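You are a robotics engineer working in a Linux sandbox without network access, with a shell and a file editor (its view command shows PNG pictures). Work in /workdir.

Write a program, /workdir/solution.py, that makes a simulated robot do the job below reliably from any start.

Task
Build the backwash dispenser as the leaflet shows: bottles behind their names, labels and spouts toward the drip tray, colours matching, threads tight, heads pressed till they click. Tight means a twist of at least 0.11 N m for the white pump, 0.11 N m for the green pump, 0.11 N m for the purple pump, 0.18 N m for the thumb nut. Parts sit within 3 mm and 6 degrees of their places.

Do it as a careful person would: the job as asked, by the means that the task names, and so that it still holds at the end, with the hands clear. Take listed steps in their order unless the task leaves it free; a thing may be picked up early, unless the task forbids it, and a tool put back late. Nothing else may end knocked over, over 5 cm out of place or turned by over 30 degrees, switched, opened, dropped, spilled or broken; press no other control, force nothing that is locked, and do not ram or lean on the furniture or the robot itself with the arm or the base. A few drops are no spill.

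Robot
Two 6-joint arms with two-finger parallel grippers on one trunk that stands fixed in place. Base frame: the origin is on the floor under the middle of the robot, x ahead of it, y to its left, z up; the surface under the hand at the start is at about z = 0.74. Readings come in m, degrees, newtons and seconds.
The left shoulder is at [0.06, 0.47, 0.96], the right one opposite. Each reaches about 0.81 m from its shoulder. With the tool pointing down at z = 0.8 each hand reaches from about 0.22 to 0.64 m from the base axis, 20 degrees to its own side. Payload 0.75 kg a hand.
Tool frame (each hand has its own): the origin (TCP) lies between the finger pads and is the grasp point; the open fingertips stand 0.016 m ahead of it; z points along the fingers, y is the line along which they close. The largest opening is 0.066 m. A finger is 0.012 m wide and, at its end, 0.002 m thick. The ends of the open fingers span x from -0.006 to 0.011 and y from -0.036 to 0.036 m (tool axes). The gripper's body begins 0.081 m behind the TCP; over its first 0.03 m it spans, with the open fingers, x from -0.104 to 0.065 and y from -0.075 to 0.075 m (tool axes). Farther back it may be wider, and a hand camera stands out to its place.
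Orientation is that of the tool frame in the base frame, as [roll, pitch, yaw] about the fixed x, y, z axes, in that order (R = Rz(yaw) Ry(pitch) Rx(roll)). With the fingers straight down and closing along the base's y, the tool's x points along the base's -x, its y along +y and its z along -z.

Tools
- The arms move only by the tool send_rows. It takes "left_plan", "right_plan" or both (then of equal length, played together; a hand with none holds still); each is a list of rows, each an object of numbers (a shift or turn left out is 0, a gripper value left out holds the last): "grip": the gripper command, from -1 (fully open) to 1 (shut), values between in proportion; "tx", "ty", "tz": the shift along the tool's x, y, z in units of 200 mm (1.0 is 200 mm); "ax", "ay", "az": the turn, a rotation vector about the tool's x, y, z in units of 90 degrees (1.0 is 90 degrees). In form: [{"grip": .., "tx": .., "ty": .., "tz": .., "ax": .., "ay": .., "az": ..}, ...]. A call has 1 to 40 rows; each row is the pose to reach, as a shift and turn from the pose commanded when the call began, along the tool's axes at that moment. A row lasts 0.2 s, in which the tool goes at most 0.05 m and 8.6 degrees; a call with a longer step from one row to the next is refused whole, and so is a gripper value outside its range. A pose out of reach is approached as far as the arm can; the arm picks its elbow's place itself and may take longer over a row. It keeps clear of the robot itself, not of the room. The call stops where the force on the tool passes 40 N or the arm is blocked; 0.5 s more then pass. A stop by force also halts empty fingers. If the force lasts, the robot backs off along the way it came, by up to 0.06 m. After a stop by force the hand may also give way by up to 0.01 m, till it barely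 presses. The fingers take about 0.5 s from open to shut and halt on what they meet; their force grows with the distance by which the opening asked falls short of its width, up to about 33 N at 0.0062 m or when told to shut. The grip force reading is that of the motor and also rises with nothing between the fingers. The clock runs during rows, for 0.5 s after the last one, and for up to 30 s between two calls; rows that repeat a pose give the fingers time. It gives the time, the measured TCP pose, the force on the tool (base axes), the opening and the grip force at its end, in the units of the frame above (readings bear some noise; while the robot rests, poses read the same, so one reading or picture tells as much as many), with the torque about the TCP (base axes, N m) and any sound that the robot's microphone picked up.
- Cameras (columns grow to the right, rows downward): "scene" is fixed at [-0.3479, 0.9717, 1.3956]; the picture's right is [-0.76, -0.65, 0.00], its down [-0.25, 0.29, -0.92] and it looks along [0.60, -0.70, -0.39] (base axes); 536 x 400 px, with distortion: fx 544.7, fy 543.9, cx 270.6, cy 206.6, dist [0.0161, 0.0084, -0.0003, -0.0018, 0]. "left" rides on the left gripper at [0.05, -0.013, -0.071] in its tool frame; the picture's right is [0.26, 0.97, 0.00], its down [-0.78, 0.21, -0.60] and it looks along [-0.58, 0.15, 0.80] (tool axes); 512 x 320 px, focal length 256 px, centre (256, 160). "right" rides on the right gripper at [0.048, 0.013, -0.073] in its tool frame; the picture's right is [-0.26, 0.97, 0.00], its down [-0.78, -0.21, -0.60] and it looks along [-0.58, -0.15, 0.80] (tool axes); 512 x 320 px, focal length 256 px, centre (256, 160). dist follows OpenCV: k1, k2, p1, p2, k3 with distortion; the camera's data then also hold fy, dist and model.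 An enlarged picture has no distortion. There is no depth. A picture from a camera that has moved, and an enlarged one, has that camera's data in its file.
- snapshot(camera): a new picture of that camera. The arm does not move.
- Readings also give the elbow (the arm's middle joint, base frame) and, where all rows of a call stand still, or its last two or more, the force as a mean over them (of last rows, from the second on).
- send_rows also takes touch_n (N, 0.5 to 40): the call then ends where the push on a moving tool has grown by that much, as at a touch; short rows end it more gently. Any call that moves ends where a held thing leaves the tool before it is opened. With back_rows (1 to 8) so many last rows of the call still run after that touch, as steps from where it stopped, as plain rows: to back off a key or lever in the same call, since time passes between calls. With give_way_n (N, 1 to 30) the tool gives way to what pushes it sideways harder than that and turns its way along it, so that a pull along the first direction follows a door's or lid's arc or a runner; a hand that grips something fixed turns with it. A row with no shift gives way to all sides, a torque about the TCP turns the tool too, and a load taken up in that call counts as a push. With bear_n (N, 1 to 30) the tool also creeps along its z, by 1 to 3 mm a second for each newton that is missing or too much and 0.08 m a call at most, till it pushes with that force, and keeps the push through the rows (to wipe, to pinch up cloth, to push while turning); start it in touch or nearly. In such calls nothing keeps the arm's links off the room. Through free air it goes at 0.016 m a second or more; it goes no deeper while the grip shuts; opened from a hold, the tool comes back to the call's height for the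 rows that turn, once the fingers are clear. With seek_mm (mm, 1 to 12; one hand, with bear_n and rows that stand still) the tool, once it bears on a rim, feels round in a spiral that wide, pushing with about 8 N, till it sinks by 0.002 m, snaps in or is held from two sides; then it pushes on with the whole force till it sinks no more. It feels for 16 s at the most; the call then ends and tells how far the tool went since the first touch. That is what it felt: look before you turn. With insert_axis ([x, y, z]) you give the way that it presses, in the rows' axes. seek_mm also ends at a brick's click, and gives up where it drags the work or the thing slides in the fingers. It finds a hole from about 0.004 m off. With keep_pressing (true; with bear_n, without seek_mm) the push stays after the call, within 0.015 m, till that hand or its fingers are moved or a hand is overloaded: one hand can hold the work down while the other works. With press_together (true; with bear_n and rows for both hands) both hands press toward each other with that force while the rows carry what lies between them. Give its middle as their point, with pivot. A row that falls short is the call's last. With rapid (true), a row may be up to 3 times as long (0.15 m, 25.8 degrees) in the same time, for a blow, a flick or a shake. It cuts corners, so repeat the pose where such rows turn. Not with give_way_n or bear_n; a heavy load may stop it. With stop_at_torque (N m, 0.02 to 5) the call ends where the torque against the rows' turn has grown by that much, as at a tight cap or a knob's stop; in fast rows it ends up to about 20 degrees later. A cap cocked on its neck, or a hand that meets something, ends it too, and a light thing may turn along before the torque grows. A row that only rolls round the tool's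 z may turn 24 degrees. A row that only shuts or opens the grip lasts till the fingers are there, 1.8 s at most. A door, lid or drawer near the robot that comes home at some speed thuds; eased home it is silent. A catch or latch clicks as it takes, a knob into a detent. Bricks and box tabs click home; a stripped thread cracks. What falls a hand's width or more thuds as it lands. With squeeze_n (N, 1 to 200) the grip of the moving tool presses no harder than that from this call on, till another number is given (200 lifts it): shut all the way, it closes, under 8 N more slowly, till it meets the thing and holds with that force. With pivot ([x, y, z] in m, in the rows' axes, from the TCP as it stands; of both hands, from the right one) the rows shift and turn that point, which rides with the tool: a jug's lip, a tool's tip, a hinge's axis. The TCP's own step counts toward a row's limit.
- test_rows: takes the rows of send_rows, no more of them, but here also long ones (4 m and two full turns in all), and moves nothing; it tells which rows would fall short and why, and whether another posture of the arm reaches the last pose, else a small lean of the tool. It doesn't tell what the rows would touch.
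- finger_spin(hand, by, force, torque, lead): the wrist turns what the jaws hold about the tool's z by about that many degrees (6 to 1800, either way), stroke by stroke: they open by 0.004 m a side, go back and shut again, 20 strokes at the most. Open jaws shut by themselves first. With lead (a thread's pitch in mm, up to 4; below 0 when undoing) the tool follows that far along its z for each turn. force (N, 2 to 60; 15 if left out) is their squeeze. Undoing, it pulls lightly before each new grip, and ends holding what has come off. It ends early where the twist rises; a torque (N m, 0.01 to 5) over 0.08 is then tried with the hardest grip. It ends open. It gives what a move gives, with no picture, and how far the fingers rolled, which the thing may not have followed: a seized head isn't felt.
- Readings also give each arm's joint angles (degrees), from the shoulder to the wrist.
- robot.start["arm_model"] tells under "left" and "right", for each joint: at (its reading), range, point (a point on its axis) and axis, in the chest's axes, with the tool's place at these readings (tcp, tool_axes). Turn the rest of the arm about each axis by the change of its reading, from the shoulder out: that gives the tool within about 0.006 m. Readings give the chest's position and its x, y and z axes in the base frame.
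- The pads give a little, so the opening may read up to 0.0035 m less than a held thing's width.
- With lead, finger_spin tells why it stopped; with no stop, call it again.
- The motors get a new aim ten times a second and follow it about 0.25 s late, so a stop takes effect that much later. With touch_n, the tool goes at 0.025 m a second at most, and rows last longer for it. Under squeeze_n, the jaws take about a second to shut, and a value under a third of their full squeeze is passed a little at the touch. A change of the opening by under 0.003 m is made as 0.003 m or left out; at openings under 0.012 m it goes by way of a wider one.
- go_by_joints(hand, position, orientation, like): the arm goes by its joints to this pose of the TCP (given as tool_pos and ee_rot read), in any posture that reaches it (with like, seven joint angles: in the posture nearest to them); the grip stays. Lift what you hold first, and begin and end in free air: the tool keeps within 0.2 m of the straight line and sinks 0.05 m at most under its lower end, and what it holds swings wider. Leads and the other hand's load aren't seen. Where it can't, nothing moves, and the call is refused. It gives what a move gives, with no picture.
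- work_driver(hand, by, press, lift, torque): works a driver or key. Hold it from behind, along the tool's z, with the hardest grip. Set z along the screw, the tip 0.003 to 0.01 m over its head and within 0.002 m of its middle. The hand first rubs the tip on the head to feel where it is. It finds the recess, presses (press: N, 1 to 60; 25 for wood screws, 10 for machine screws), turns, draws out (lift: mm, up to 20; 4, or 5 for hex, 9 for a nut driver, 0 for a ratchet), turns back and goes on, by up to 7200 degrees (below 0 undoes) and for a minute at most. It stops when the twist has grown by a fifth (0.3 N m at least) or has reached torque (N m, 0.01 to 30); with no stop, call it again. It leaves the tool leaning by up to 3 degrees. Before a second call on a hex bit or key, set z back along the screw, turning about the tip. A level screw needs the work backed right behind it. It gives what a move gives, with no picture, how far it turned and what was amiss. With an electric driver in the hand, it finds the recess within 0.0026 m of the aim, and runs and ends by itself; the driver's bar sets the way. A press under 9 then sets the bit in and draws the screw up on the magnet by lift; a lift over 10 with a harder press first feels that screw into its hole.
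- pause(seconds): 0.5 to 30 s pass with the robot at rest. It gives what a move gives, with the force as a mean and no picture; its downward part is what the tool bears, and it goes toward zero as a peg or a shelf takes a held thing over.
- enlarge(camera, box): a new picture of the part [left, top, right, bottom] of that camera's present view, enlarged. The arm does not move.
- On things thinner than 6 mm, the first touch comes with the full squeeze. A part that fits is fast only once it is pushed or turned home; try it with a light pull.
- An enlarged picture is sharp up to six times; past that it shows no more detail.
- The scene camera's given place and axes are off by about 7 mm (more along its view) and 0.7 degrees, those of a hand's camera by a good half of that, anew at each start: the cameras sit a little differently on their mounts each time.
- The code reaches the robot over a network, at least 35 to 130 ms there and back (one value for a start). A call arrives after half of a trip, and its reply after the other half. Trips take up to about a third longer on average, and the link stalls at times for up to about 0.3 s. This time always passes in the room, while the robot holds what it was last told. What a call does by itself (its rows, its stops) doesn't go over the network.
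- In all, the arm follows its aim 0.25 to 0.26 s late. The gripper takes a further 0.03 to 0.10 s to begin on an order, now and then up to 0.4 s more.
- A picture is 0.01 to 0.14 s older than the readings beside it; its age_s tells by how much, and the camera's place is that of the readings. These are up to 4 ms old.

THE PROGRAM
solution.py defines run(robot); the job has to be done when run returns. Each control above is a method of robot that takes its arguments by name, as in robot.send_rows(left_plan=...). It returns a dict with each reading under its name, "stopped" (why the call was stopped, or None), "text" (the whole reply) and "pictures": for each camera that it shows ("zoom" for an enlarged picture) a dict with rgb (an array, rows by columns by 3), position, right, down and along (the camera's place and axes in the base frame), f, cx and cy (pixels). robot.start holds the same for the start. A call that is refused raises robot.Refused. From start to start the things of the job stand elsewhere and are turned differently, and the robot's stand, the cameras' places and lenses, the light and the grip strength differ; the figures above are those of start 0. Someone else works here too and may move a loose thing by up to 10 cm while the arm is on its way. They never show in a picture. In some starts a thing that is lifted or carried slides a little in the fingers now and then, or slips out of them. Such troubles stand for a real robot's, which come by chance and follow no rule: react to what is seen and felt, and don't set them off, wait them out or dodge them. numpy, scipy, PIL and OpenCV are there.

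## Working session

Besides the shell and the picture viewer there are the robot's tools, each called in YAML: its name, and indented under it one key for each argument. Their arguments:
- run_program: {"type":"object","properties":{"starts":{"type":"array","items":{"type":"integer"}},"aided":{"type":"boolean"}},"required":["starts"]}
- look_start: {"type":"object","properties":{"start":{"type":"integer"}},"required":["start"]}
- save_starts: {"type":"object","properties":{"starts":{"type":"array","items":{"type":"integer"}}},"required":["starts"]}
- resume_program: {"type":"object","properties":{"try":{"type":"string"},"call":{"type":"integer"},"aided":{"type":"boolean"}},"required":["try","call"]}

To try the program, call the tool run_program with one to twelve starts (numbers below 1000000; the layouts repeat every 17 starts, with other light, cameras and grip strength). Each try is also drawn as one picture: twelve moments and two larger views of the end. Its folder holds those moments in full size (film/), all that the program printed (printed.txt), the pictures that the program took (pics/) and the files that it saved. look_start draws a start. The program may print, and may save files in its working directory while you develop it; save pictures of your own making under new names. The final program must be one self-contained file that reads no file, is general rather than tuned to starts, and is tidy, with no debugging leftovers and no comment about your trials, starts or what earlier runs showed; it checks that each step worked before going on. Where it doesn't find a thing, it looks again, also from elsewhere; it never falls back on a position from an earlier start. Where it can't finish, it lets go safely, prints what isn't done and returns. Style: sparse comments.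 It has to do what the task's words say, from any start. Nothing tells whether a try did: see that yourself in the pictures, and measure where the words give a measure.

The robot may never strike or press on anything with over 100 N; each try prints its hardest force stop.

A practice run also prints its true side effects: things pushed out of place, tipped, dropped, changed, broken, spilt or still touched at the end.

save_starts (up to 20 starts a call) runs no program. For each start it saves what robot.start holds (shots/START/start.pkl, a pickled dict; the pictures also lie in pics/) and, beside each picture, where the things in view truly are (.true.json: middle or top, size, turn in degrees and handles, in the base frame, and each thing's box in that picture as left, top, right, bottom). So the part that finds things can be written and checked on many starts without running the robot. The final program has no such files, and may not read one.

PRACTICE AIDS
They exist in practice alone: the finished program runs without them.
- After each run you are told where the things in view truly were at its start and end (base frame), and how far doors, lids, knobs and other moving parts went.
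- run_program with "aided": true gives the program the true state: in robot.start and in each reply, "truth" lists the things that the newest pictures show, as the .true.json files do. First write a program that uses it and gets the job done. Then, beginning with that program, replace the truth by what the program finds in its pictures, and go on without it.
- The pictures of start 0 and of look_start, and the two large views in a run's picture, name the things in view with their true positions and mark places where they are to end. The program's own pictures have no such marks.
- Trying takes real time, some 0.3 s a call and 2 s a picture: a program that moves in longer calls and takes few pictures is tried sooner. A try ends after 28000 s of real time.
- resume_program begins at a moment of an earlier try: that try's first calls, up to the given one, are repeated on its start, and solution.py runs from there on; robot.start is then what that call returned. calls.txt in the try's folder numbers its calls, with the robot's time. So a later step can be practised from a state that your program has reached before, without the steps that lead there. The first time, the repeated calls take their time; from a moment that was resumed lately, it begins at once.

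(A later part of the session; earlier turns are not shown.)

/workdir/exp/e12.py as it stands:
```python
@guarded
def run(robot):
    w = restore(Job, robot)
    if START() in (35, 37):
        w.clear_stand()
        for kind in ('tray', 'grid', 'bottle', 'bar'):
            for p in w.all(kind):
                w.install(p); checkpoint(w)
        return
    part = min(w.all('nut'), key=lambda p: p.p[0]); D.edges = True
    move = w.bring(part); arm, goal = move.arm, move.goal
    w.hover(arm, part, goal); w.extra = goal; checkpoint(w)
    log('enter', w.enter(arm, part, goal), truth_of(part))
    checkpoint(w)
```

```bash
cd /workdir && wc -l src/*.py exp/dev.py exp/spies.py exp/e12.py && cat tools/build.sh tools/o.sh
```

```text
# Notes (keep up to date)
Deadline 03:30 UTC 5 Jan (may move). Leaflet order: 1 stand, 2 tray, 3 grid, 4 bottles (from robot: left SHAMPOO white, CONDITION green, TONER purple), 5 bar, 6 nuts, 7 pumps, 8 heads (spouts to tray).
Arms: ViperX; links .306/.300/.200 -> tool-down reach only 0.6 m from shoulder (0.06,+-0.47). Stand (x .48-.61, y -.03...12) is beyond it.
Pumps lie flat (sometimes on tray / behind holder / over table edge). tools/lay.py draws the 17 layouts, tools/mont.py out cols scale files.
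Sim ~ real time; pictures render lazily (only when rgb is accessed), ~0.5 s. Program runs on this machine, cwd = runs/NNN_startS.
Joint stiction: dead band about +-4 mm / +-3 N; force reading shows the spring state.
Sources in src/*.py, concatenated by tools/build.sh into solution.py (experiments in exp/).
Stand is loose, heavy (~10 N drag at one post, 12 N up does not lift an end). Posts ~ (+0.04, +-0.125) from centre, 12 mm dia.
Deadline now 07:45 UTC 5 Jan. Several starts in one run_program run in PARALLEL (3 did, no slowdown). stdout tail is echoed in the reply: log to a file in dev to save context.
runs/005_start{2,5,9}/p*.pkl = close-up pictures (dict rgb,position,right,down,along,f,cx,cy,truth,read) for measuring geometry. src/base0.py = throw-away experiment lib (fk/ik verified).
   122 src/a_math.py
   167 src/b_shape.py
   101 src/base0.py
   180 src/c_models.py
   276 src/d_fit.py
   287 src/e_arm.py
   258 src/f_plan.py
   166 src/g_world.py
   264 src/h_find.py
   145 src/i_hands.py
   179 src/j_clear.py
    73 src/k_job.py
    92 exp/dev.py
    32 exp/spies.py
    14 exp/e12.py
  2356 total
#!/bin/bash
# build.sh            -> final solution.py
# build.sh x.py ...   -> sources + dev harness + experiment files
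cd /workdir
if [ $# = 0 ]; then cat src/[a-z]_*.py > solution.py; else cat src/[a-z]_*.py exp/dev.py "$@" > solution.py; fi
python -c "import ast;ast.parse(open('solution.py').read())" && wc -l solution.py
#!/bin/bash
# o.sh run start [from] [to] [pattern]: compact log
awk -v a=${3:-0} -v b=${4:-999999} '{ if (match($0,/^\[[0-9]+\]/)) n=substr($0,2,RLENGTH-2)+0; if (n>=a && n<=b) print }' /workdir/runs/0$1_start$2/out.txt | grep -E "${5:-.}" | sed "s/  */ /g; s/\[ /[/g; s/ \]/]/g; s/'//g; s/array//" | cut -c1-${W:-170}
```

```bash
cd /workdir && cat src/a_math.py src/b_shape.py src/c_models.py
```

```text
"""Builds the backwash dispenser with two arms, guided by the hand cameras."""
import functools
import itertools

import cv2
import numpy as np
from scipy import ndimage
from scipy.optimize import least_squares
from scipy.spatial import ConvexHull
from scipy.spatial.transform import Rotation

MM = 0.001
DEG = np.pi / 180
TABLE = 0.74
EX, EY, EZ = np.eye(3)


# ---------------------------------------------------------------- poses

def rot(v):
    return cv2.Rodrigues(np.asarray(v, float))[0]


def rvec(R):
    v = np.array([R[2, 1] - R[1, 2], R[0, 2] - R[2, 0], R[1, 0] - R[0, 1]]) / 2
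    s, c = np.sqrt(v @ v), (R[0, 0] + R[1, 1] + R[2, 2] - 1) / 2
    if s < 1e-6:
        return v if c > 0 else Rotation.from_matrix(R[:3, :3]).as_rotvec()
    return v * np.arctan2(s, c) / s


def norm(v):
    return np.linalg.norm(v, axis=-1)


def unit(v):
    v = np.asarray(v, float)
    return v / (norm(v)[..., None] + 1e-12)


def frame(R=None, p=(0, 0, 0)):
    T = np.eye(4)
    if R is not None:
        T[:3, :3] = R[:3, :3]
    T[:3, 3] = p
    return T


def shift(x=0.0, y=0.0, z=0.0):
    return frame(None, (x, y, z))


def turn(axis, degrees):
    return frame(rot(np.asarray(axis, float) * degrees * DEG))


def flat(x, y, z, yaw):
    return frame(turn(EZ, yaw), (x, y, z))


def inv(T):
    return frame(T[:3, :3].T, -T[:3, :3].T @ T[:3, 3])


def apply(T, X):
    return np.asarray(X, float) @ T[:3, :3].T + T[:3, 3]


def twist(T):
    return np.r_[T[:3, 3], rvec(T)]


def untwist(d):
    return frame(rot(d[3:]), d[:3])


def wrap(a, period=360):
    return (a + period / 2) % period - period / 2


def heading(v):
    return np.arctan2(v[1], v[0]) / DEG


def yaw_of(T):
    return heading(T[:2, 0])


def angle(a, b):
    return np.arccos(np.clip(unit(a) @ unit(b), -1, 1)) / DEG


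def align(a, b):
    """The smallest rotation that takes direction a to b."""
    axis = np.cross(a, b)
    if norm(axis) < 1e-9:
        axis = np.cross(a, EX if abs(unit(a)[0]) < 0.9 else EY)
    return turn(unit(axis), angle(a, b))


def about(point, T):
    return shift(*point) @ T @ shift(*-np.asarray(point))


def between(A, B, s):
    R = A[:3, :3] @ rot(s * rvec(A[:3, :3].T @ B[:3, :3]))
    return frame(R, A[:3, 3] + s * (B[:3, 3] - A[:3, 3]))


def margins(mm, degrees):
    return np.r_[np.ones(3) * mm * MM, np.ones(3) * degrees * DEG]


def spread(mm, degrees):
    """A pose covariance from standard deviations."""
    return np.diag(margins(mm, degrees) ** 2)


def reframe(T):
    """Maps a small motion given in the axes of T to the axes that T is given in."""
    return np.kron(np.eye(2), T[:3, :3])


# ---------------------------------------------------------------- shapes

OWN, WHITE, GREEN, PURPLE, BRASS, WOOD, AMBER, DARK, BARE = 0, 1, 2, 4, 8, 16, 32, 64, 128
TINTS = dict(white=WHITE, green=GREEN, purple=PURPLE)


class Shape:
    """Convex solids (to hide and to hit), edges (to fit) and coloured spots (to recognise), given in mm.

    An edge has an outer side, a rounding radius and a polarity (1: brighter outside).
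    """

    def __init__(self):
        self.hulls, self.rows, self.spots, self.tints = [], [], np.zeros((0, 3)), np.zeros(0, int)

    def paint(self, tint, x, y, z):
        X = np.array(list(itertools.product(*map(np.atleast_1d, (x, y, z))))) * MM
        self.spots, self.tints = np.r_[self.spots, X], np.r_[self.tints, [tint] * len(X)]

    def hull(self, points):
        self.hulls.append(np.array(points, float) * MM)

    def box(self, x, y, z):
        self.hull(list(itertools.product(x, y, z)))

    def rod(self, a, b, ra, rb=None, outline=1.0, pol=0):
        rb = ra if rb is None else rb
        a, b = np.array(a, float), np.array(b, float)
        t = np.arange(12) * np.pi / 6
        rim = apply(align(EZ, b - a), np.c_[np.cos(t), np.sin(t), 0 * t])
        self.hull(np.r_[a + ra * rim, b + rb * rim])
        for side in (1, -1) if outline else ():
            self.edge(a, b, (0, 0, 0), (side * ra, side * rb), pol, outline)

    def drum(self, z0, z1, r0, r1=None, at=(0, 0), **kw):
        self.rod((*at, z0), (*at, z1), r0, r1, **kw)

    def curve(self, points, tangents, out, radius, pol, weight):
        n = len(points)
        one = np.ones((n, 1))
        self.rows.append(np.c_[points * MM, unit(tangents) * one, out * one, radius * MM * np.ones(n),
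                               pol * one, weight * one, np.arange(n) - n // 2, len(self.rows) * one])

    def count(self, length):
        return max(2, int(length + 0.5))

    def edge(self, a, b, out, radius=0.0, pol=0, weight=1.0):
        a, b = np.array(a, float), np.array(b, float)
        n = self.count(norm(b - a))
        s = (np.arange(n) + 0.5) / n
        self.curve(a + s[:, None] * (b - a), b - a, np.array(out), np.interp(s, (0, 1), np.ones(2) * radius),
                   pol, weight)

    def ring(self, z, r, at=(0, 0), up=0.0, radius=0.0, pol=0, weight=1.0):
        n = self.count(2 * np.pi * r)
        t = np.arange(n) * 2 * np.pi / n
        out = np.c_[np.cos(t), np.sin(t), 0 * t]
        self.curve((r - radius) * out + (*at, z - radius * np.sign(up)), np.cross(EZ, out), out + up * EZ,
                   radius, pol, weight)

    def rect(self, x, y, z, up=0.0, radius=0.0, pol=0, weight=1.0, trim=0.5):
        z = z - radius * np.sign(up)
        for i, s in enumerate((-1, 1)):
            u, v = x[i] - s * radius, y[i] - s * radius
            self.edge((u, y[0] + trim, z), (u, y[1] - trim, z), (s, 0, up), radius, pol, weight)
            self.edge((x[0] + trim, v, z), (x[1] - trim, v, z), (0, s, up), radius, pol, weight)

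    def uprights(self, x, y, z, radius=0.0, pol=0, weight=1.0):
        for (u, a), (v, b) in itertools.product(zip(x, (-1, 1)), zip(y, (-1, 1))):
            u, v = u - a * radius, v - b * radius
            self.edge((u, v, z[0]), (u, v, z[1]), (a, b, 0), radius, pol, weight)

    def block(self, x, y, z, radius=0.0, pol=0, weight=1.0, foot=0.5):
        self.box(x, y, z)
        self.rect(x, y, z[1], 1, radius, pol, weight, radius + 0.5)
        self.uprights(x, y, (z[0] + radius, z[1] - radius), radius, pol, weight)
        if foot:
            self.rect(x, y, z[0], -1, radius, pol, weight * foot, radius + 0.5)

    def walls(self, x, y, z, thick, bevel=0.0):
        X, Y = (x[0] - thick, x[1] + thick), (y[0] - thick, y[1] + thick)
        heights = (z[0], z[1] - bevel, *z)
        for i in (0, 1):
            self.hull([(u, v, w) for v in Y for u, w in zip((x[i], x[i], X[i], X[i]), heights)])
            self.hull([(u, v, w) for u in X for v, w in zip((y[i], y[i], Y[i], Y[i]), heights)])
        return X, Y

    def done(self):
        planes = [np.unique(ConvexHull(h).equations.round(6), axis=0) for h in self.hulls]
        self.planes = np.vstack(planes).astype(np.float32)
        self.starts = np.cumsum([0] + [len(p) for p in planes[:-1]])
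        self.corners = np.vstack(self.hulls)
        self.lo, self.hi = self.corners.min(0), self.corners.max(0)
        self.middle = (self.lo + self.hi) / 2
        self.radius = norm(self.corners - self.middle).max()
        self.edges = np.vstack(self.rows) if self.rows else np.zeros((0, 14))
        return self

    def points(self):
        step, out = np.clip(self.radius / 12, 4 * MM, 20 * MM), []
        for hull in self.hulls:
            X = []
            for a, b, c in hull[ConvexHull(hull).simplices]:
                n = int(2 * norm(np.array([a - b, b - c, c - a])).max() / step) + 1
                i, j = np.tril_indices(n + 1)
                X.append(a + np.outer(i / n, b - a) + np.outer(j / n, c - b))
            X = np.vstack(X)
            X = X[np.argsort(-norm((X - hull.mean(0)) / np.ptp(hull, axis=0)))]
            out.append(X[np.unique(np.round(X / step), axis=0, return_index=True)[1]])
        return np.vstack(out)

    def distance(self, X):
        """A lower bound on each point's distance to the shape; negative inside."""
        d = X.astype(np.float32) @ self.planes[:, :3].T + self.planes[:, 3]
        return np.maximum.reduceat(d, self.starts, axis=1).min(1)

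    def hides(self, eye, X, grow):
        """Whether the shape, grown by some length, lies between the eye and each point."""
        a = self.planes[:, :3] @ eye.astype(np.float32) + self.planes[:, 3] - np.float32(grow)
        b = (X - eye).astype(np.float32) @ self.planes[:, :3].T + np.float32(1e-12)
        t = -a / b
        enter = np.maximum.reduceat(np.where(b < 0, t, 0), self.starts, axis=1)
        leave = np.minimum.reduceat(np.where(b > 0, t, 1), self.starts, axis=1)
        return (np.maximum(enter, 0) < np.minimum(leave, 1)).any(1)


def pm(half, middle=0.0):
    return middle - half, middle + half


class Node:
    """A pose relative to a parent, with a shape if it is a body."""

    def __init__(self, rel, parent=None, shape=None, eye=None):
        self.rel, self.parent, self.shape, self.colour = rel, parent, shape, None
        self.eye = eye      # a camera that the body carries, and hides nothing from

    @property
    def T(self):
        return self.rel if self.parent is None else self.parent.T @ self.rel

    @T.setter
    def T(self, T):
        self.rel = T if self.parent is None else inv(self.parent.T) @ T

    @property
    def p(self):
        return self.T[:3, 3]

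    @property
    def middle(self):
        return apply(self.T, self.shape.middle)

    @property
    def tints(self):
        return np.where(self.shape.tints == OWN, TINTS.get(self.colour, 0), self.shape.tints)

    def attach(self, parent):
        T = self.T
        self.parent = parent
        self.T = T

    def chain(self):
        return [self] + (self.parent.chain() if self.parent else [])



# ---------------------------------------------------------------- the parts and the hand (mm)
# The stand's x points away from the robot, its y to the left. Labels and spouts face -x.

PLATE, ROW, PITCH, POST, TRAY_X = 12.0, 36.0, 70.0, 128.0, -24.0
BAR_Z, STUD_TOP, NECK_TOP = 108.0, 128.0, 136.0


def built(build, *args):
    s = Shape()
    build(s, *args)
    return s.done()


def stand_shape(s):
    s.block(pm(75.85), pm(145.7), (3.7, PLATE), 1.1, pol=1)
    pockets = [(TRAY_X, 0, 23.8, 106.8, 18.3)]
    for y in (-PITCH, 0, PITCH):
        s.rect((-72.3, -55.65), pm(31.4, y), 12.6, pol=-1)
        pockets.append((ROW, y, 27.65, 27.65, 21.2))
    for x, y, width, length, z in pockets:
        s.rect(pm(width, x), pm(length, y), z - 2.6, weight=0.25)
        s.rect(*s.walls(pm(width, x), pm(length, y), (PLATE, z), 2, 2.6), z, weight=0.25)
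    for y in (-POST, POST):
        s.drum(PLATE, BAR_Z, 6.3, at=(ROW, y))
        s.ring(BAR_Z, 6.3, (ROW, y), 1)
        s.drum(BAR_Z, STUD_TOP - 1.5, 2.95, at=(ROW, y))
        s.ring(STUD_TOP, 2.6, (ROW, y), 1, 1.5)


def bottle_shape(s, label):
    s.paint(AMBER, (-14, 0, 14), (-14, 0, 14), 90)
    s.hull([(a * x, b * y, z) for a in (-1, 1) for b in (-1, 1) for w, z in ((26, 0), (26, 92), (22, 96))
            for x, y in ((w, w - 4), (w - 4, w))])
    s.uprights(pm(26.05), pm(26.05), (3, 92), 8.8)
    s.rect(pm(26), pm(26), 0, -1, 3.2, trim=6)
    s.rect(pm(26), pm(26), 94.2, 1, 3.2, trim=6)
    s.drum(96, 124, 12.3)
    s.ring(124, 12.3, up=1)
    s.ring(124, 8.8, pol=1)
    for k, z in ((-1, 17.5), (1, 77.8)) if label else ():
        s.edge((-26, k * 18.3, 17.5), (-26, k * 18.3, 77.8), (0, k, 0), pol=-1)
        s.edge((-26, -18, z), (-26, 18, z), (0, 0, k), pol=-1)


def bar_shape(s):
    s.paint(WHITE, pm(11), (-138, -115, -95, -35, 35, 95, 115, 138), 7)
    s.block(pm(21), pm(144), (0, 8))
    for y, r in ((-PITCH, 13.3), (0, 13.3), (PITCH, 13.3), (-POST, 3.4), (POST, 3.4)):
        s.ring(8, r, (0, y))


def tray_shape(s):
    s.paint(DARK, pm(12), (-98, -75, -40, 0, 40, 75, 98), 9)
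    s.box(pm(23), pm(105), (0, 2.5))
    s.walls(pm(20.5), pm(102.5), (0, 18), 2.5)
    s.rect(pm(23.2), pm(105.1), 18, 1, 2.4, trim=3)
    s.rect(pm(23.2), pm(105.1), 0, -1, 2.4, weight=0.4, trim=3)


def grid_shape(s):
    s.paint(DARK, 0, (-39, -31, 31, 39), 23)
    s.paint(WHITE | DARK, pm(10), (-95, -65, 0, 65, 95), 10)
    s.box(pm(19), pm(101), (0, 12))
    s.rect(pm(19), pm(101), 11.9, 1)
    for y in (-35, 35):
        s.block(pm(7.1), pm(12, y), (12, 30), 3, pol=1, weight=2, foot=0.3)
    for x in (-14, -7, 0, 7, 14):
        s.rect(pm(2, x), pm(98), 11.9, weight=0.15)


def nut_shape(s):
    s.paint(BRASS, pm(6), pm(6), 11)
    s.drum(4.6, 16.5, 13.7)
    s.drum(0, 4.6, 8, outline=0)
    s.ring(17, 13.7, up=1, radius=1.5)
    s.ring(4.6, 13.7, up=-1, weight=0.7)
    s.ring(17, 3.1, weight=2)
    s.ring(0, 3.1, weight=2)
    s.ring(0, 8, up=-1)


def head_shape(s):
    s.paint(OWN, pm(5), pm(5), 12)
    s.paint(OWN, (-20, -26, -32, -37), 0, 15)
    s.drum(14, 19, 12.8)
    s.drum(0, 14, 10.9)
    s.ring(19, 12.8, up=1, radius=1.4)
    s.ring(14, 12.8, up=-1, weight=0.4)
    s.ring(0, 10.9, up=-1)
    s.rod((-12.5, 0, 15.1), (-39, 0, 15.1), 3.05)
    s.rod((-39, 0, 15.1), (-44.5, 0, 11.5), 3.05)


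def pump_shape(s):
    s.paint(OWN, pm(7), pm(7), 11)
    s.paint(WHITE, 0, 0, (-15, -25, -55, -80))
    s.drum(0, 19, 16.7)
    s.ring(19.4, 16.7, up=1, radius=1.1)
    s.ring(0, 16.7, up=-1)
    s.drum(19.4, 29.3, 6.8)
    s.ring(29.3, 6.8, up=1)
    s.drum(29.3, 39.7, 4.1)
    s.ring(40.1, 4.1, up=1, radius=0.7)
    s.drum(-24, 0, 7.55)
    s.drum(-36, -24, 2.7, 7.55)
    s.drum(-98, -36, 2.7)
    s.ring(-99, 2.7, up=-1, radius=1.5)


def holder_shape(s):
    s.paint(WOOD, pm(11), pm(31), 109)
    s.paint(WOOD, 0, pm(91), (35, 80))
    s.block(pm(35), pm(95), (0, 9.3), weight=0.6)
    s.block(pm(21.8), pm(94.3), (105.2, 113))
    for y in (pm(3.7, -90.6), pm(3.7, 90.6)):
        s.box(pm(21.8), y, (9.3, 105.2))
        s.uprights(pm(21.8), y, (9.3, 105.2))
    for y in (-62, 0, 62):
        s.ring(113, 8.3, (0, y))


def rest_shape(s):
    s.box(pm(8), pm(105), (0, 12))
    for y in (-99, 99):
        s.box(pm(30), pm(6, y), (0, 14))


def leaflet_shape(s):
    s.paint(WHITE, 8, (-190, -15, 20, 190), 14)
    s.hull([(x, y, z) for y in pm(210) for x, z in ((0, 0), (193, 0), (153, 265))])
    up = apply(turn(EY, -60), EX)
    for across, along, pol in ((pm(210), (0, 306), -1), ((-168, -35), (12, 79), 1)):
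        for k, y, v in zip((-1, 1), across, along):
            s.edge(y * EY + along[0] * up, y * EY + along[1] * up, k * EY, pol=pol)
            s.edge(across[0] * EY + v * up, across[1] * EY + v * up, k * up, pol=pol)


@functools.lru_cache
def finger_shape(gap, grow=0.0):
    s = Shape()
    for k in (1, -1):
        def slab(x, y, z):
            return [(u + a, k * (gap / 2 + v + b), z) for u, a in zip(x, pm(grow)) for v, b in zip(y, pm(grow))]
        tip, root = slab((-0.7, 9.1), (0, 2.1), 15.6 + grow), slab((-20.9, 20.3), (5.6, 26.4), -40)
        s.hull(tip + root)
        s.hull(root + slab((-28, 28), (5.6, 28), -50) + slab((-22, 22), (5.6, 26), -73))
        s.edge(tip[0], tip[2], (0, -k, 1), pol=1, weight=2)
        s.edge(tip[0], root[0], (-1, -k, 0), pol=1)
        s.edge(tip[3], root[3], (1, k, 0), pol=1)
    return s.done()


@functools.lru_cache
def hand_shape(gap, side):
    """The hand, with its body a little too large; without a gap, the body alone."""
    s = Shape()
    s.hulls = [] if gap is None else list(finger_shape(gap).hulls)
    s.box(pm(23), pm(77), (-103, -73))
    s.hull([(x, y, z) for y in pm(24) for x, z in ((-30, -150), (-30, -103), (-97, -84), (-107, -100), (-107, -140))])
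    s.hull([(x, y, z) for y in pm(14, -14 * side) for x, z in ((20, -78), (51, -67), (67, -79), (57, -94), (20, -94))])
    s.box(pm(35), pm(36), (-235, -100))
    return s.done()


SHAPES = dict(stand=built(stand_shape), tray=built(tray_shape), grid=built(grid_shape), bar=built(bar_shape),
              bottle=built(bottle_shape, False), labelled=built(bottle_shape, True), nut=built(nut_shape),
              pump=built(pump_shape), head=built(head_shape), holder=built(holder_shape),
              names=built(Shape.box, (-72, -56), pm(102), (12, 12.6)), rest=built(rest_shape), leaflet=built(leaflet_shape))


class Part(Node):
    def __init__(self, kind, T, colour=None):
        super().__init__(T, None, SHAPES[kind])
        self.kind, self.colour = kind, colour
        self.faces = {0, 1, 2, 3}       # where a bottle's label may be

    def __repr__(self):
        return f'{self.colour} {self.kind}' if self.colour else self.kind
```

```bash
cd /workdir && cat src/e_arm.py
```

```text
# ---------------------------------------------------------------- arms

UPPER, ELBOW_SET, FOREARM, HAND = 0.3, 0.06, 0.3, 0.2
FLANGE = np.array([[0, 0, 1.0], [0, 1, 0], [-1, 0, 0]])
DOWN = frame(np.diag([-1.0, 1, -1]))
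PLAY = np.array([0.3, 0.7, 0.33, 0.07, 0.13, 0.22])     # degrees by which friction holds each joint back
STIFF = np.array([200, 220, 200, 200, 200, 20]) * DEG ** 2      # J per square degree
WIDEST = 66


class Trouble(Exception):
    pass


class Slipped(Trouble):
    pass


def pointing(azimuth, tilt, roll=0.0):
    return turn(EZ, azimuth) @ turn(EY, -tilt) @ DOWN @ turn(EZ, roll)


def strain(Q):
    """How awkward postures are; infinite where the arm should not go."""
    waist, shoulder, elbow, roll, bend, spin = np.moveaxis(Q, -1, 0)
    ok = ((abs(waist) < 85) & (shoulder > -50) & (shoulder < 67) & (elbow > 33) & (elbow < 150)
          & (abs(roll) < 171) & (bend > 9) & (bend < 122) & (abs(spin) < 171))
    excess = [(shoulder - 55) / 7, (62 - elbow) / 14, (elbow - 130) / 12, (abs(roll) - 140) / 16,
              (30 - bend) / 9, (bend - 105) / 9, (abs(spin) - 145) / 13]
    return np.where(ok, (np.maximum(excess, 0) ** 2).sum(0), np.inf)


class Arm:
    def __init__(self, link, name):
        self.link, self.name, self.side = link, name, 1 if name == 'left' else -1
        self.shoulder = np.array([0.06, 0.47 * self.side, 0]) + link.reading['chest position']
        self.errors = np.zeros(9)
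        self.fix = np.zeros(6)
        self.hand = Node(np.eye(4))
        self.fingers, self.pinch = Node(np.eye(4), self.hand), Node(np.eye(4), self.hand)
        self.held, self.width, self.casts, self.astray = None, 0, [], False
        self.update()
        start = link.robot.start['pictures'][name]
        axes = Rotation.from_matrix(np.c_[start['right'], start['down'], start['along']]).as_matrix()
        self.camera = Node(inv(self.read) @ frame(axes, start['position']), self.hand)
        self.body = Node(np.eye(4), self.hand, hand_shape(None, self.side), self.camera)
        self.command = self.read
        self.bias, self.taut = np.zeros(6), np.zeros(6)
        self.map_view(Picture(start, self.camera))

    def __repr__(self):
        return self.name

    def fk(self, q):
        A = turn(EZ, q[0]) @ turn(EY, q[1])
        F = shift(*self.shoulder) @ A @ shift(ELBOW_SET, 0, UPPER) @ turn(EY, q[2] - 90) @ shift(FOREARM)
        return F @ turn(EX, q[3]) @ turn(EY, q[4]) @ turn(EX, q[5]) @ frame(FLANGE, (HAND, 0, 0))

    def ik(self, T):
        w = T[..., :3, 3] - HAND * T[..., :3, 2] - self.shoulder
        upper, d = np.hypot(UPPER, ELBOW_SET), norm(w)
        waist, rise = np.arctan2(w[..., 1], w[..., 0]), np.arcsin(w[..., 2] / d)
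        lift = np.arccos(np.clip((upper ** 2 + d * d - FOREARM ** 2) / (2 * upper * d), -1, 1))
        pitch = np.arccos(np.clip((FOREARM ** 2 + d * d - upper ** 2) / (2 * FOREARM * d), -1, 1)) - rise
        shoulder = np.arctan2(UPPER, ELBOW_SET) - rise - lift
        x, y, z = np.moveaxis(T[..., :3, :3] @ FLANGE.T, (-2, -1), (0, 1))
        x, y = x * np.cos(waist) + y * np.sin(waist), y * np.cos(waist) - x * np.sin(waist)
        x, z = x * np.cos(pitch) - z * np.sin(pitch), z * np.cos(pitch) + x * np.sin(pitch)
        return np.stack([waist, shoulder, pitch - shoulder + np.pi / 2, np.arctan2(y[0], -z[0]),
                         np.arccos(np.clip(x[0], -1, 1)), np.arctan2(x[1], x[2])], -1) / DEG

    def offsets(self, q, errors=None):
        """How far the joints truly are from their readings."""
        e = self.errors if errors is None else errors
        a = np.moveaxis(q, -1, 0) * DEG
        pitch = a[1] + a[2] - np.pi / 2
        droop = np.cos(pitch) * np.cos(a[4]) * np.cos(a[3]) - np.sin(pitch) * np.sin(a[4])
        return e[:6] + np.stack([0 * pitch, e[6] * (np.sin(a[1] + 0.2) - 0.6), e[7] * (np.cos(pitch) - 0.85),
                                 -e[8] * np.cos(pitch) * np.sin(a[4]) * np.sin(a[3]), e[8] * droop, 0 * pitch], -1)

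    def pose(self, q):
        T = self.fk(q + self.offsets(q))
        return frame(rot(self.fix[3:]) @ T[:3, :3], T[:3, 3] + self.fix[:3])

    def joints(self, T):
        """The joint readings at which the hand truly is at T."""
        T = np.array(T)
        T[..., :3, :3] = rot(-self.fix[3:]) @ T[..., :3, :3]
        T[..., :3, 3] -= self.fix[:3]
        q = self.ik(T)
        return q - self.offsets(q - self.offsets(q))

    def model(self):
        return self.fk(self.q + self.offsets(self.q))

    def trust_sight(self):
        T, M = self.hand.rel, self.model()
        self.fix = np.r_[T[:3, 3] - M[:3, 3], rvec(T[:3, :3] @ M[:3, :3].T)]

    def trust_joints(self):
        self.fix = np.zeros(6)
        self.update()

    def update(self):
        def get(key):
            return np.array(self.link.reading[f'{self.name}_{key}'], float)
        self.read = frame(Rotation.from_euler('xyz', get('ee_rot'), degrees=True).as_matrix(), get('tool_pos'))
        self.q = self.ik(self.read)
        self.astray |= get('joint angles')[5] < 0
        self.gap, self.force, self.torque = get('finger_gap') / MM, get('contact_force'), get('wrist_torque')
        self.hand.rel = self.pose(self.q)
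        self.fingers.shape = finger_shape(round(float(self.gap)), 0.8)

    def send(self, poses, gap=None, **options):
        """Plays commanded poses; gives the reason if the robot stopped short."""
        for i in range(0, len(poses), 40):
            rows = [dict(zip(('tx', 'ty', 'tz', 'ax', 'ay', 'az'),
                             (twist(inv(self.command) @ T) / np.repeat([0.2, np.pi / 2], 3)).round(7).tolist()))
                    for T in poses[i:i + 40]]
            if gap is not None:
                rows[0]['grip'] = float(np.clip(1 - 2 * gap / WIDEST, -1, 1))
            stopped = self.link.call('send_rows', **{self.name + '_plan': rows}, **options)['stopped']
            self.command = self.read if stopped else poses[i:i + 40][-1]
            if stopped:
                self.taut = np.zeros(6)
            if self.held and gap is None and self.gap < self.width - 4:
                raise Slipped(f'the {self.held} slipped out')
            if stopped:
                return stopped

    def grip(self, gap, squeeze=200, rows=1):
        self.send([self.command] * rows, gap, squeeze_n=squeeze)

    def follow(self, way, speed=1.0, free=True, rest=0, **options):
        """Goes through joint readings, leading each joint by what friction and weight take off it."""
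        aims, last = [self.ik(self.command)], self.q
        learning = min(0.4 + np.abs(way[-1] - last).max() / 15, 1)
        for q in way:
            self.taut = np.clip(self.taut + (q - last) / 0.12, -1, 1)
            aims.append(q + self.bias + self.taut * PLAY)
            last = q
        aims = np.array(aims)
        s = np.linspace(0, len(way), 4 * len(way) + int(np.abs(np.diff(aims, axis=0)).sum() / 3) + 1)

        def at(s):
            return [self.fk(q) for q in np.array([np.interp(s, range(len(aims)), a) for a in aims.T]).T]
        fine = at(s)
        steps = np.array([twist(inv(A) @ B) for A, B in zip(fine, fine[1:])])
        time = np.r_[0, np.cumsum(np.maximum(norm(steps[:, :3]) / 0.04, norm(steps[:, 3:]) / (7.5 * DEG)))]
        n = int(time[-1] / speed) + 1
        pace = np.r_[0.35, 0.7, np.ones(n - 2), 0.7, 0.35] if n > 3 else np.ones(n)
        poses = at(np.interp(np.cumsum(pace) / pace.sum() * time[-1], time, s))
        stopped = self.send(poses[:-1] + [fine[-1]] * (1 + rest), **options)
        if free and not stopped:
            self.bias += learning * (np.clip(aims[-1] - self.q - self.taut * PLAY, -4, 4) - self.bias)
        return stopped

    def relax(self):
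        """Takes the strain off whatever the hand holds."""
        self.taut = np.zeros(6)
        self.follow([self.q], 0.3, free=False)

    def line(self, A, B):
        d = twist(inv(A) @ B)
        n = int(max(norm(d[:3]) / 0.008, norm(d[3:]) / (4 * DEG))) + 1
        return self.joints([between(A, B, s) for s in np.arange(1, n + 1) / n])

    def slide(self, T, speed=0.25, **options):
        way = self.line(self.hand.T, T)
        if np.abs(np.diff(np.vstack([self.q, way]), axis=0)).max() > 45 or way[:, 2].min() < 20:
            raise Trouble(f'the {self.name} arm cannot get there')
        return self.follow(way, speed, **options)

    def miss(self, T, point):
        """What takes the hand to T: the shift of a point of it and a turn, in the room's axes."""
        H = self.hand.T
        return np.r_[apply(T, point) - apply(H, point), rvec(T[:3, :3] @ H[:3, :3].T)]

    def jacobian(self, point):
        return np.array([self.miss(self.pose(self.q + 0.01 * d), point) / 0.01 for d in np.eye(6)]).T

    def edge(self, T, scale, point):
        """One short step toward T that spares joints which would first have to take up their play."""
        miss, J, best = self.miss(T, point) / scale, self.jacobian(point) / scale[:, None], None
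        for use in itertools.product((0, 1), repeat=3):
            use = np.r_[use, 1, 1, 1]
            A = J * use
            step = np.linalg.solve(A.T @ A + 0.02 * np.eye(6), A.T @ miss)
            doubt = use * (0.05 + 0.15 * PLAY * (1 - self.taut * np.sign(step)))
            cost = ((miss - A @ step) ** 2).sum() + ((J * doubt) ** 2).sum()
            if best is None or cost < best[0]:
                best = cost, step
        return self.follow([self.q + best[1]])

    def settle(self, T, scale, point=(0, 0, 0), tries=5):
        for _ in range(tries):
            if np.abs(self.miss(T, point) / scale).max() < 1 or self.edge(T, scale, point):
                break
        return np.abs(self.miss(T, point) / scale).max() < 1

    def sink(self, T, scale, point, step=3 * MM, patience=4):
        """Lowers the hand to T in short steps, keeping it right over T; tells whether nothing held it up."""
        lowest, stalled, bias = np.inf, 0, self.bias.copy()
        while stalled <= patience:
            miss = self.miss(T, point)
            height = -miss[2]
            if height < 0.8 * MM:
                return True
            stalled += 1
            if height < lowest - 0.3 * step:
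                lowest, stalled, bias = height, 0, self.bias.copy()
            down = step if np.abs(miss / scale)[:2].max() < 1.5 else 0.4 * step
            if self.edge(shift(z=max(height - down, -MM)) @ T, scale, point):
                break
        self.bias = bias
        return False

    def wiggle(self, T, point, force, radius=0.0, yaw=0.0, rows=36):
        """Presses straight down while the hand spirals round the upright through T, and comes back to it."""
        J, scale, miss = self.jacobian(point), margins(0.3, (1.5, 1.5, 0.2)), self.miss(T, point) * (1, 1, 0, 1, 1, 1)
        steer = np.linalg.pinv(J / scale[:, None] * (1, 0, 1, 1, 1, 1), 1e-3) / scale
        poses, last = [], self.q
        for k in range(1, rows + 1):
            reach = radius * MM * np.interp(k / rows, (0, 0.85, 1), (0.2, 1, 0))
            d = reach * np.cos(0.7 * k), reach * np.sin(0.7 * k), 0, 0, 0, yaw * DEG * np.sin(k * 4 * np.pi / rows)
            q = self.q + steer @ (miss + d) - J[2] * force * min(k / 3, 1) / STIFF
            self.taut, last = np.clip(self.taut + (q - last) / 0.12, -1, 1), q
            poses.append(self.fk(q + self.bias + self.taut * PLAY))
        return self.send(poses)

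    def reset(self, q):
        """Goes by the joints to a known command, with the wrist bent the usual way."""
        T = self.fk(q)
        like = np.insert(q * (-self.side, 1, 1, -self.side, 1, -self.side), 2, 0)
        self.link.call('go_by_joints', hand=self.name, position=T[:3, 3].tolist(), like=like.tolist(),
                       orientation=Rotation.from_matrix(T[:3, :3]).as_euler('xyz', degrees=True).tolist())
        self.command, self.taut, self.bias, self.astray = T, np.zeros(6), q - self.q, False

    def map_view(self, wide):
        u = np.mgrid[4:wide.size[0]:8, 4:wide.size[1]:8].transpose(1, 2, 0)
        X = self.camera.p + 0.3 * wide.rays(u.reshape(-1, 2))
        free = ~hidden(self.camera.p, X, [self.fingers], grow=1.5 * MM).reshape(u.shape[:2])
        self.view = free & wide.inside(u, 10), wide.f / 8, wide.centre / 8

    def sees(self, c):
        """Whether points, given in the camera's axes, show in the picture past the open fingers."""
        free, f, centre = self.view
        u = np.clip(c[..., :2] / np.maximum(c[..., 2:], 1e-4) * f + centre, 0, np.array(free.shape) - 1).astype(int)
        return free[u[..., 0], u[..., 1]]

    def picture(self, box=None):
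        if box is not None:
            reply = self.link.call('enlarge', camera=self.name, box=[int(v) for v in box])
            return Picture(reply['pictures']['zoom'], self.camera)
        wide = Picture(self.link.call('snapshot', camera=self.name)['pictures'][self.name], self.camera)
        if self.casts:
            wide.classify(np.median(self.casts, axis=0))
        return wide

    def enlarge(self, wide, X, most=4.0):
        """A closer picture of the points X, in a list; none if they fill the wide one."""
        u = np.clip(wide.project(X), 0, wide.size)
        share = max((np.ptp(u, axis=0) / wide.size).max() + 0.06, 1 / most)
        if share > 0.75:
            return []
        half = share * wide.size / 2
        middle = np.clip((u.min(0) + u.max(0)) / 2, half, wide.size - half)
        return [self.picture([*middle - half, *middle + half])]


class Link:
    def __init__(self, robot):
        self.robot, self.reading, self.heard = robot, dict(robot.start), ''
        self.arms = [Arm(self, 'left'), Arm(self, 'right')]

    def call(self, name, **arguments):
        try:
            reply = getattr(self.robot, name)(**arguments)
        except self.robot.Refused as refusal:
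            raise Trouble(f'{name} was refused: {refusal}')
        self.reading.update({key: value for key, value in reply.items() if key != 'pictures'})
        self.heard += str(reply.get('sound') or '')
        for arm in self.arms:
            arm.update()
        return reply
```

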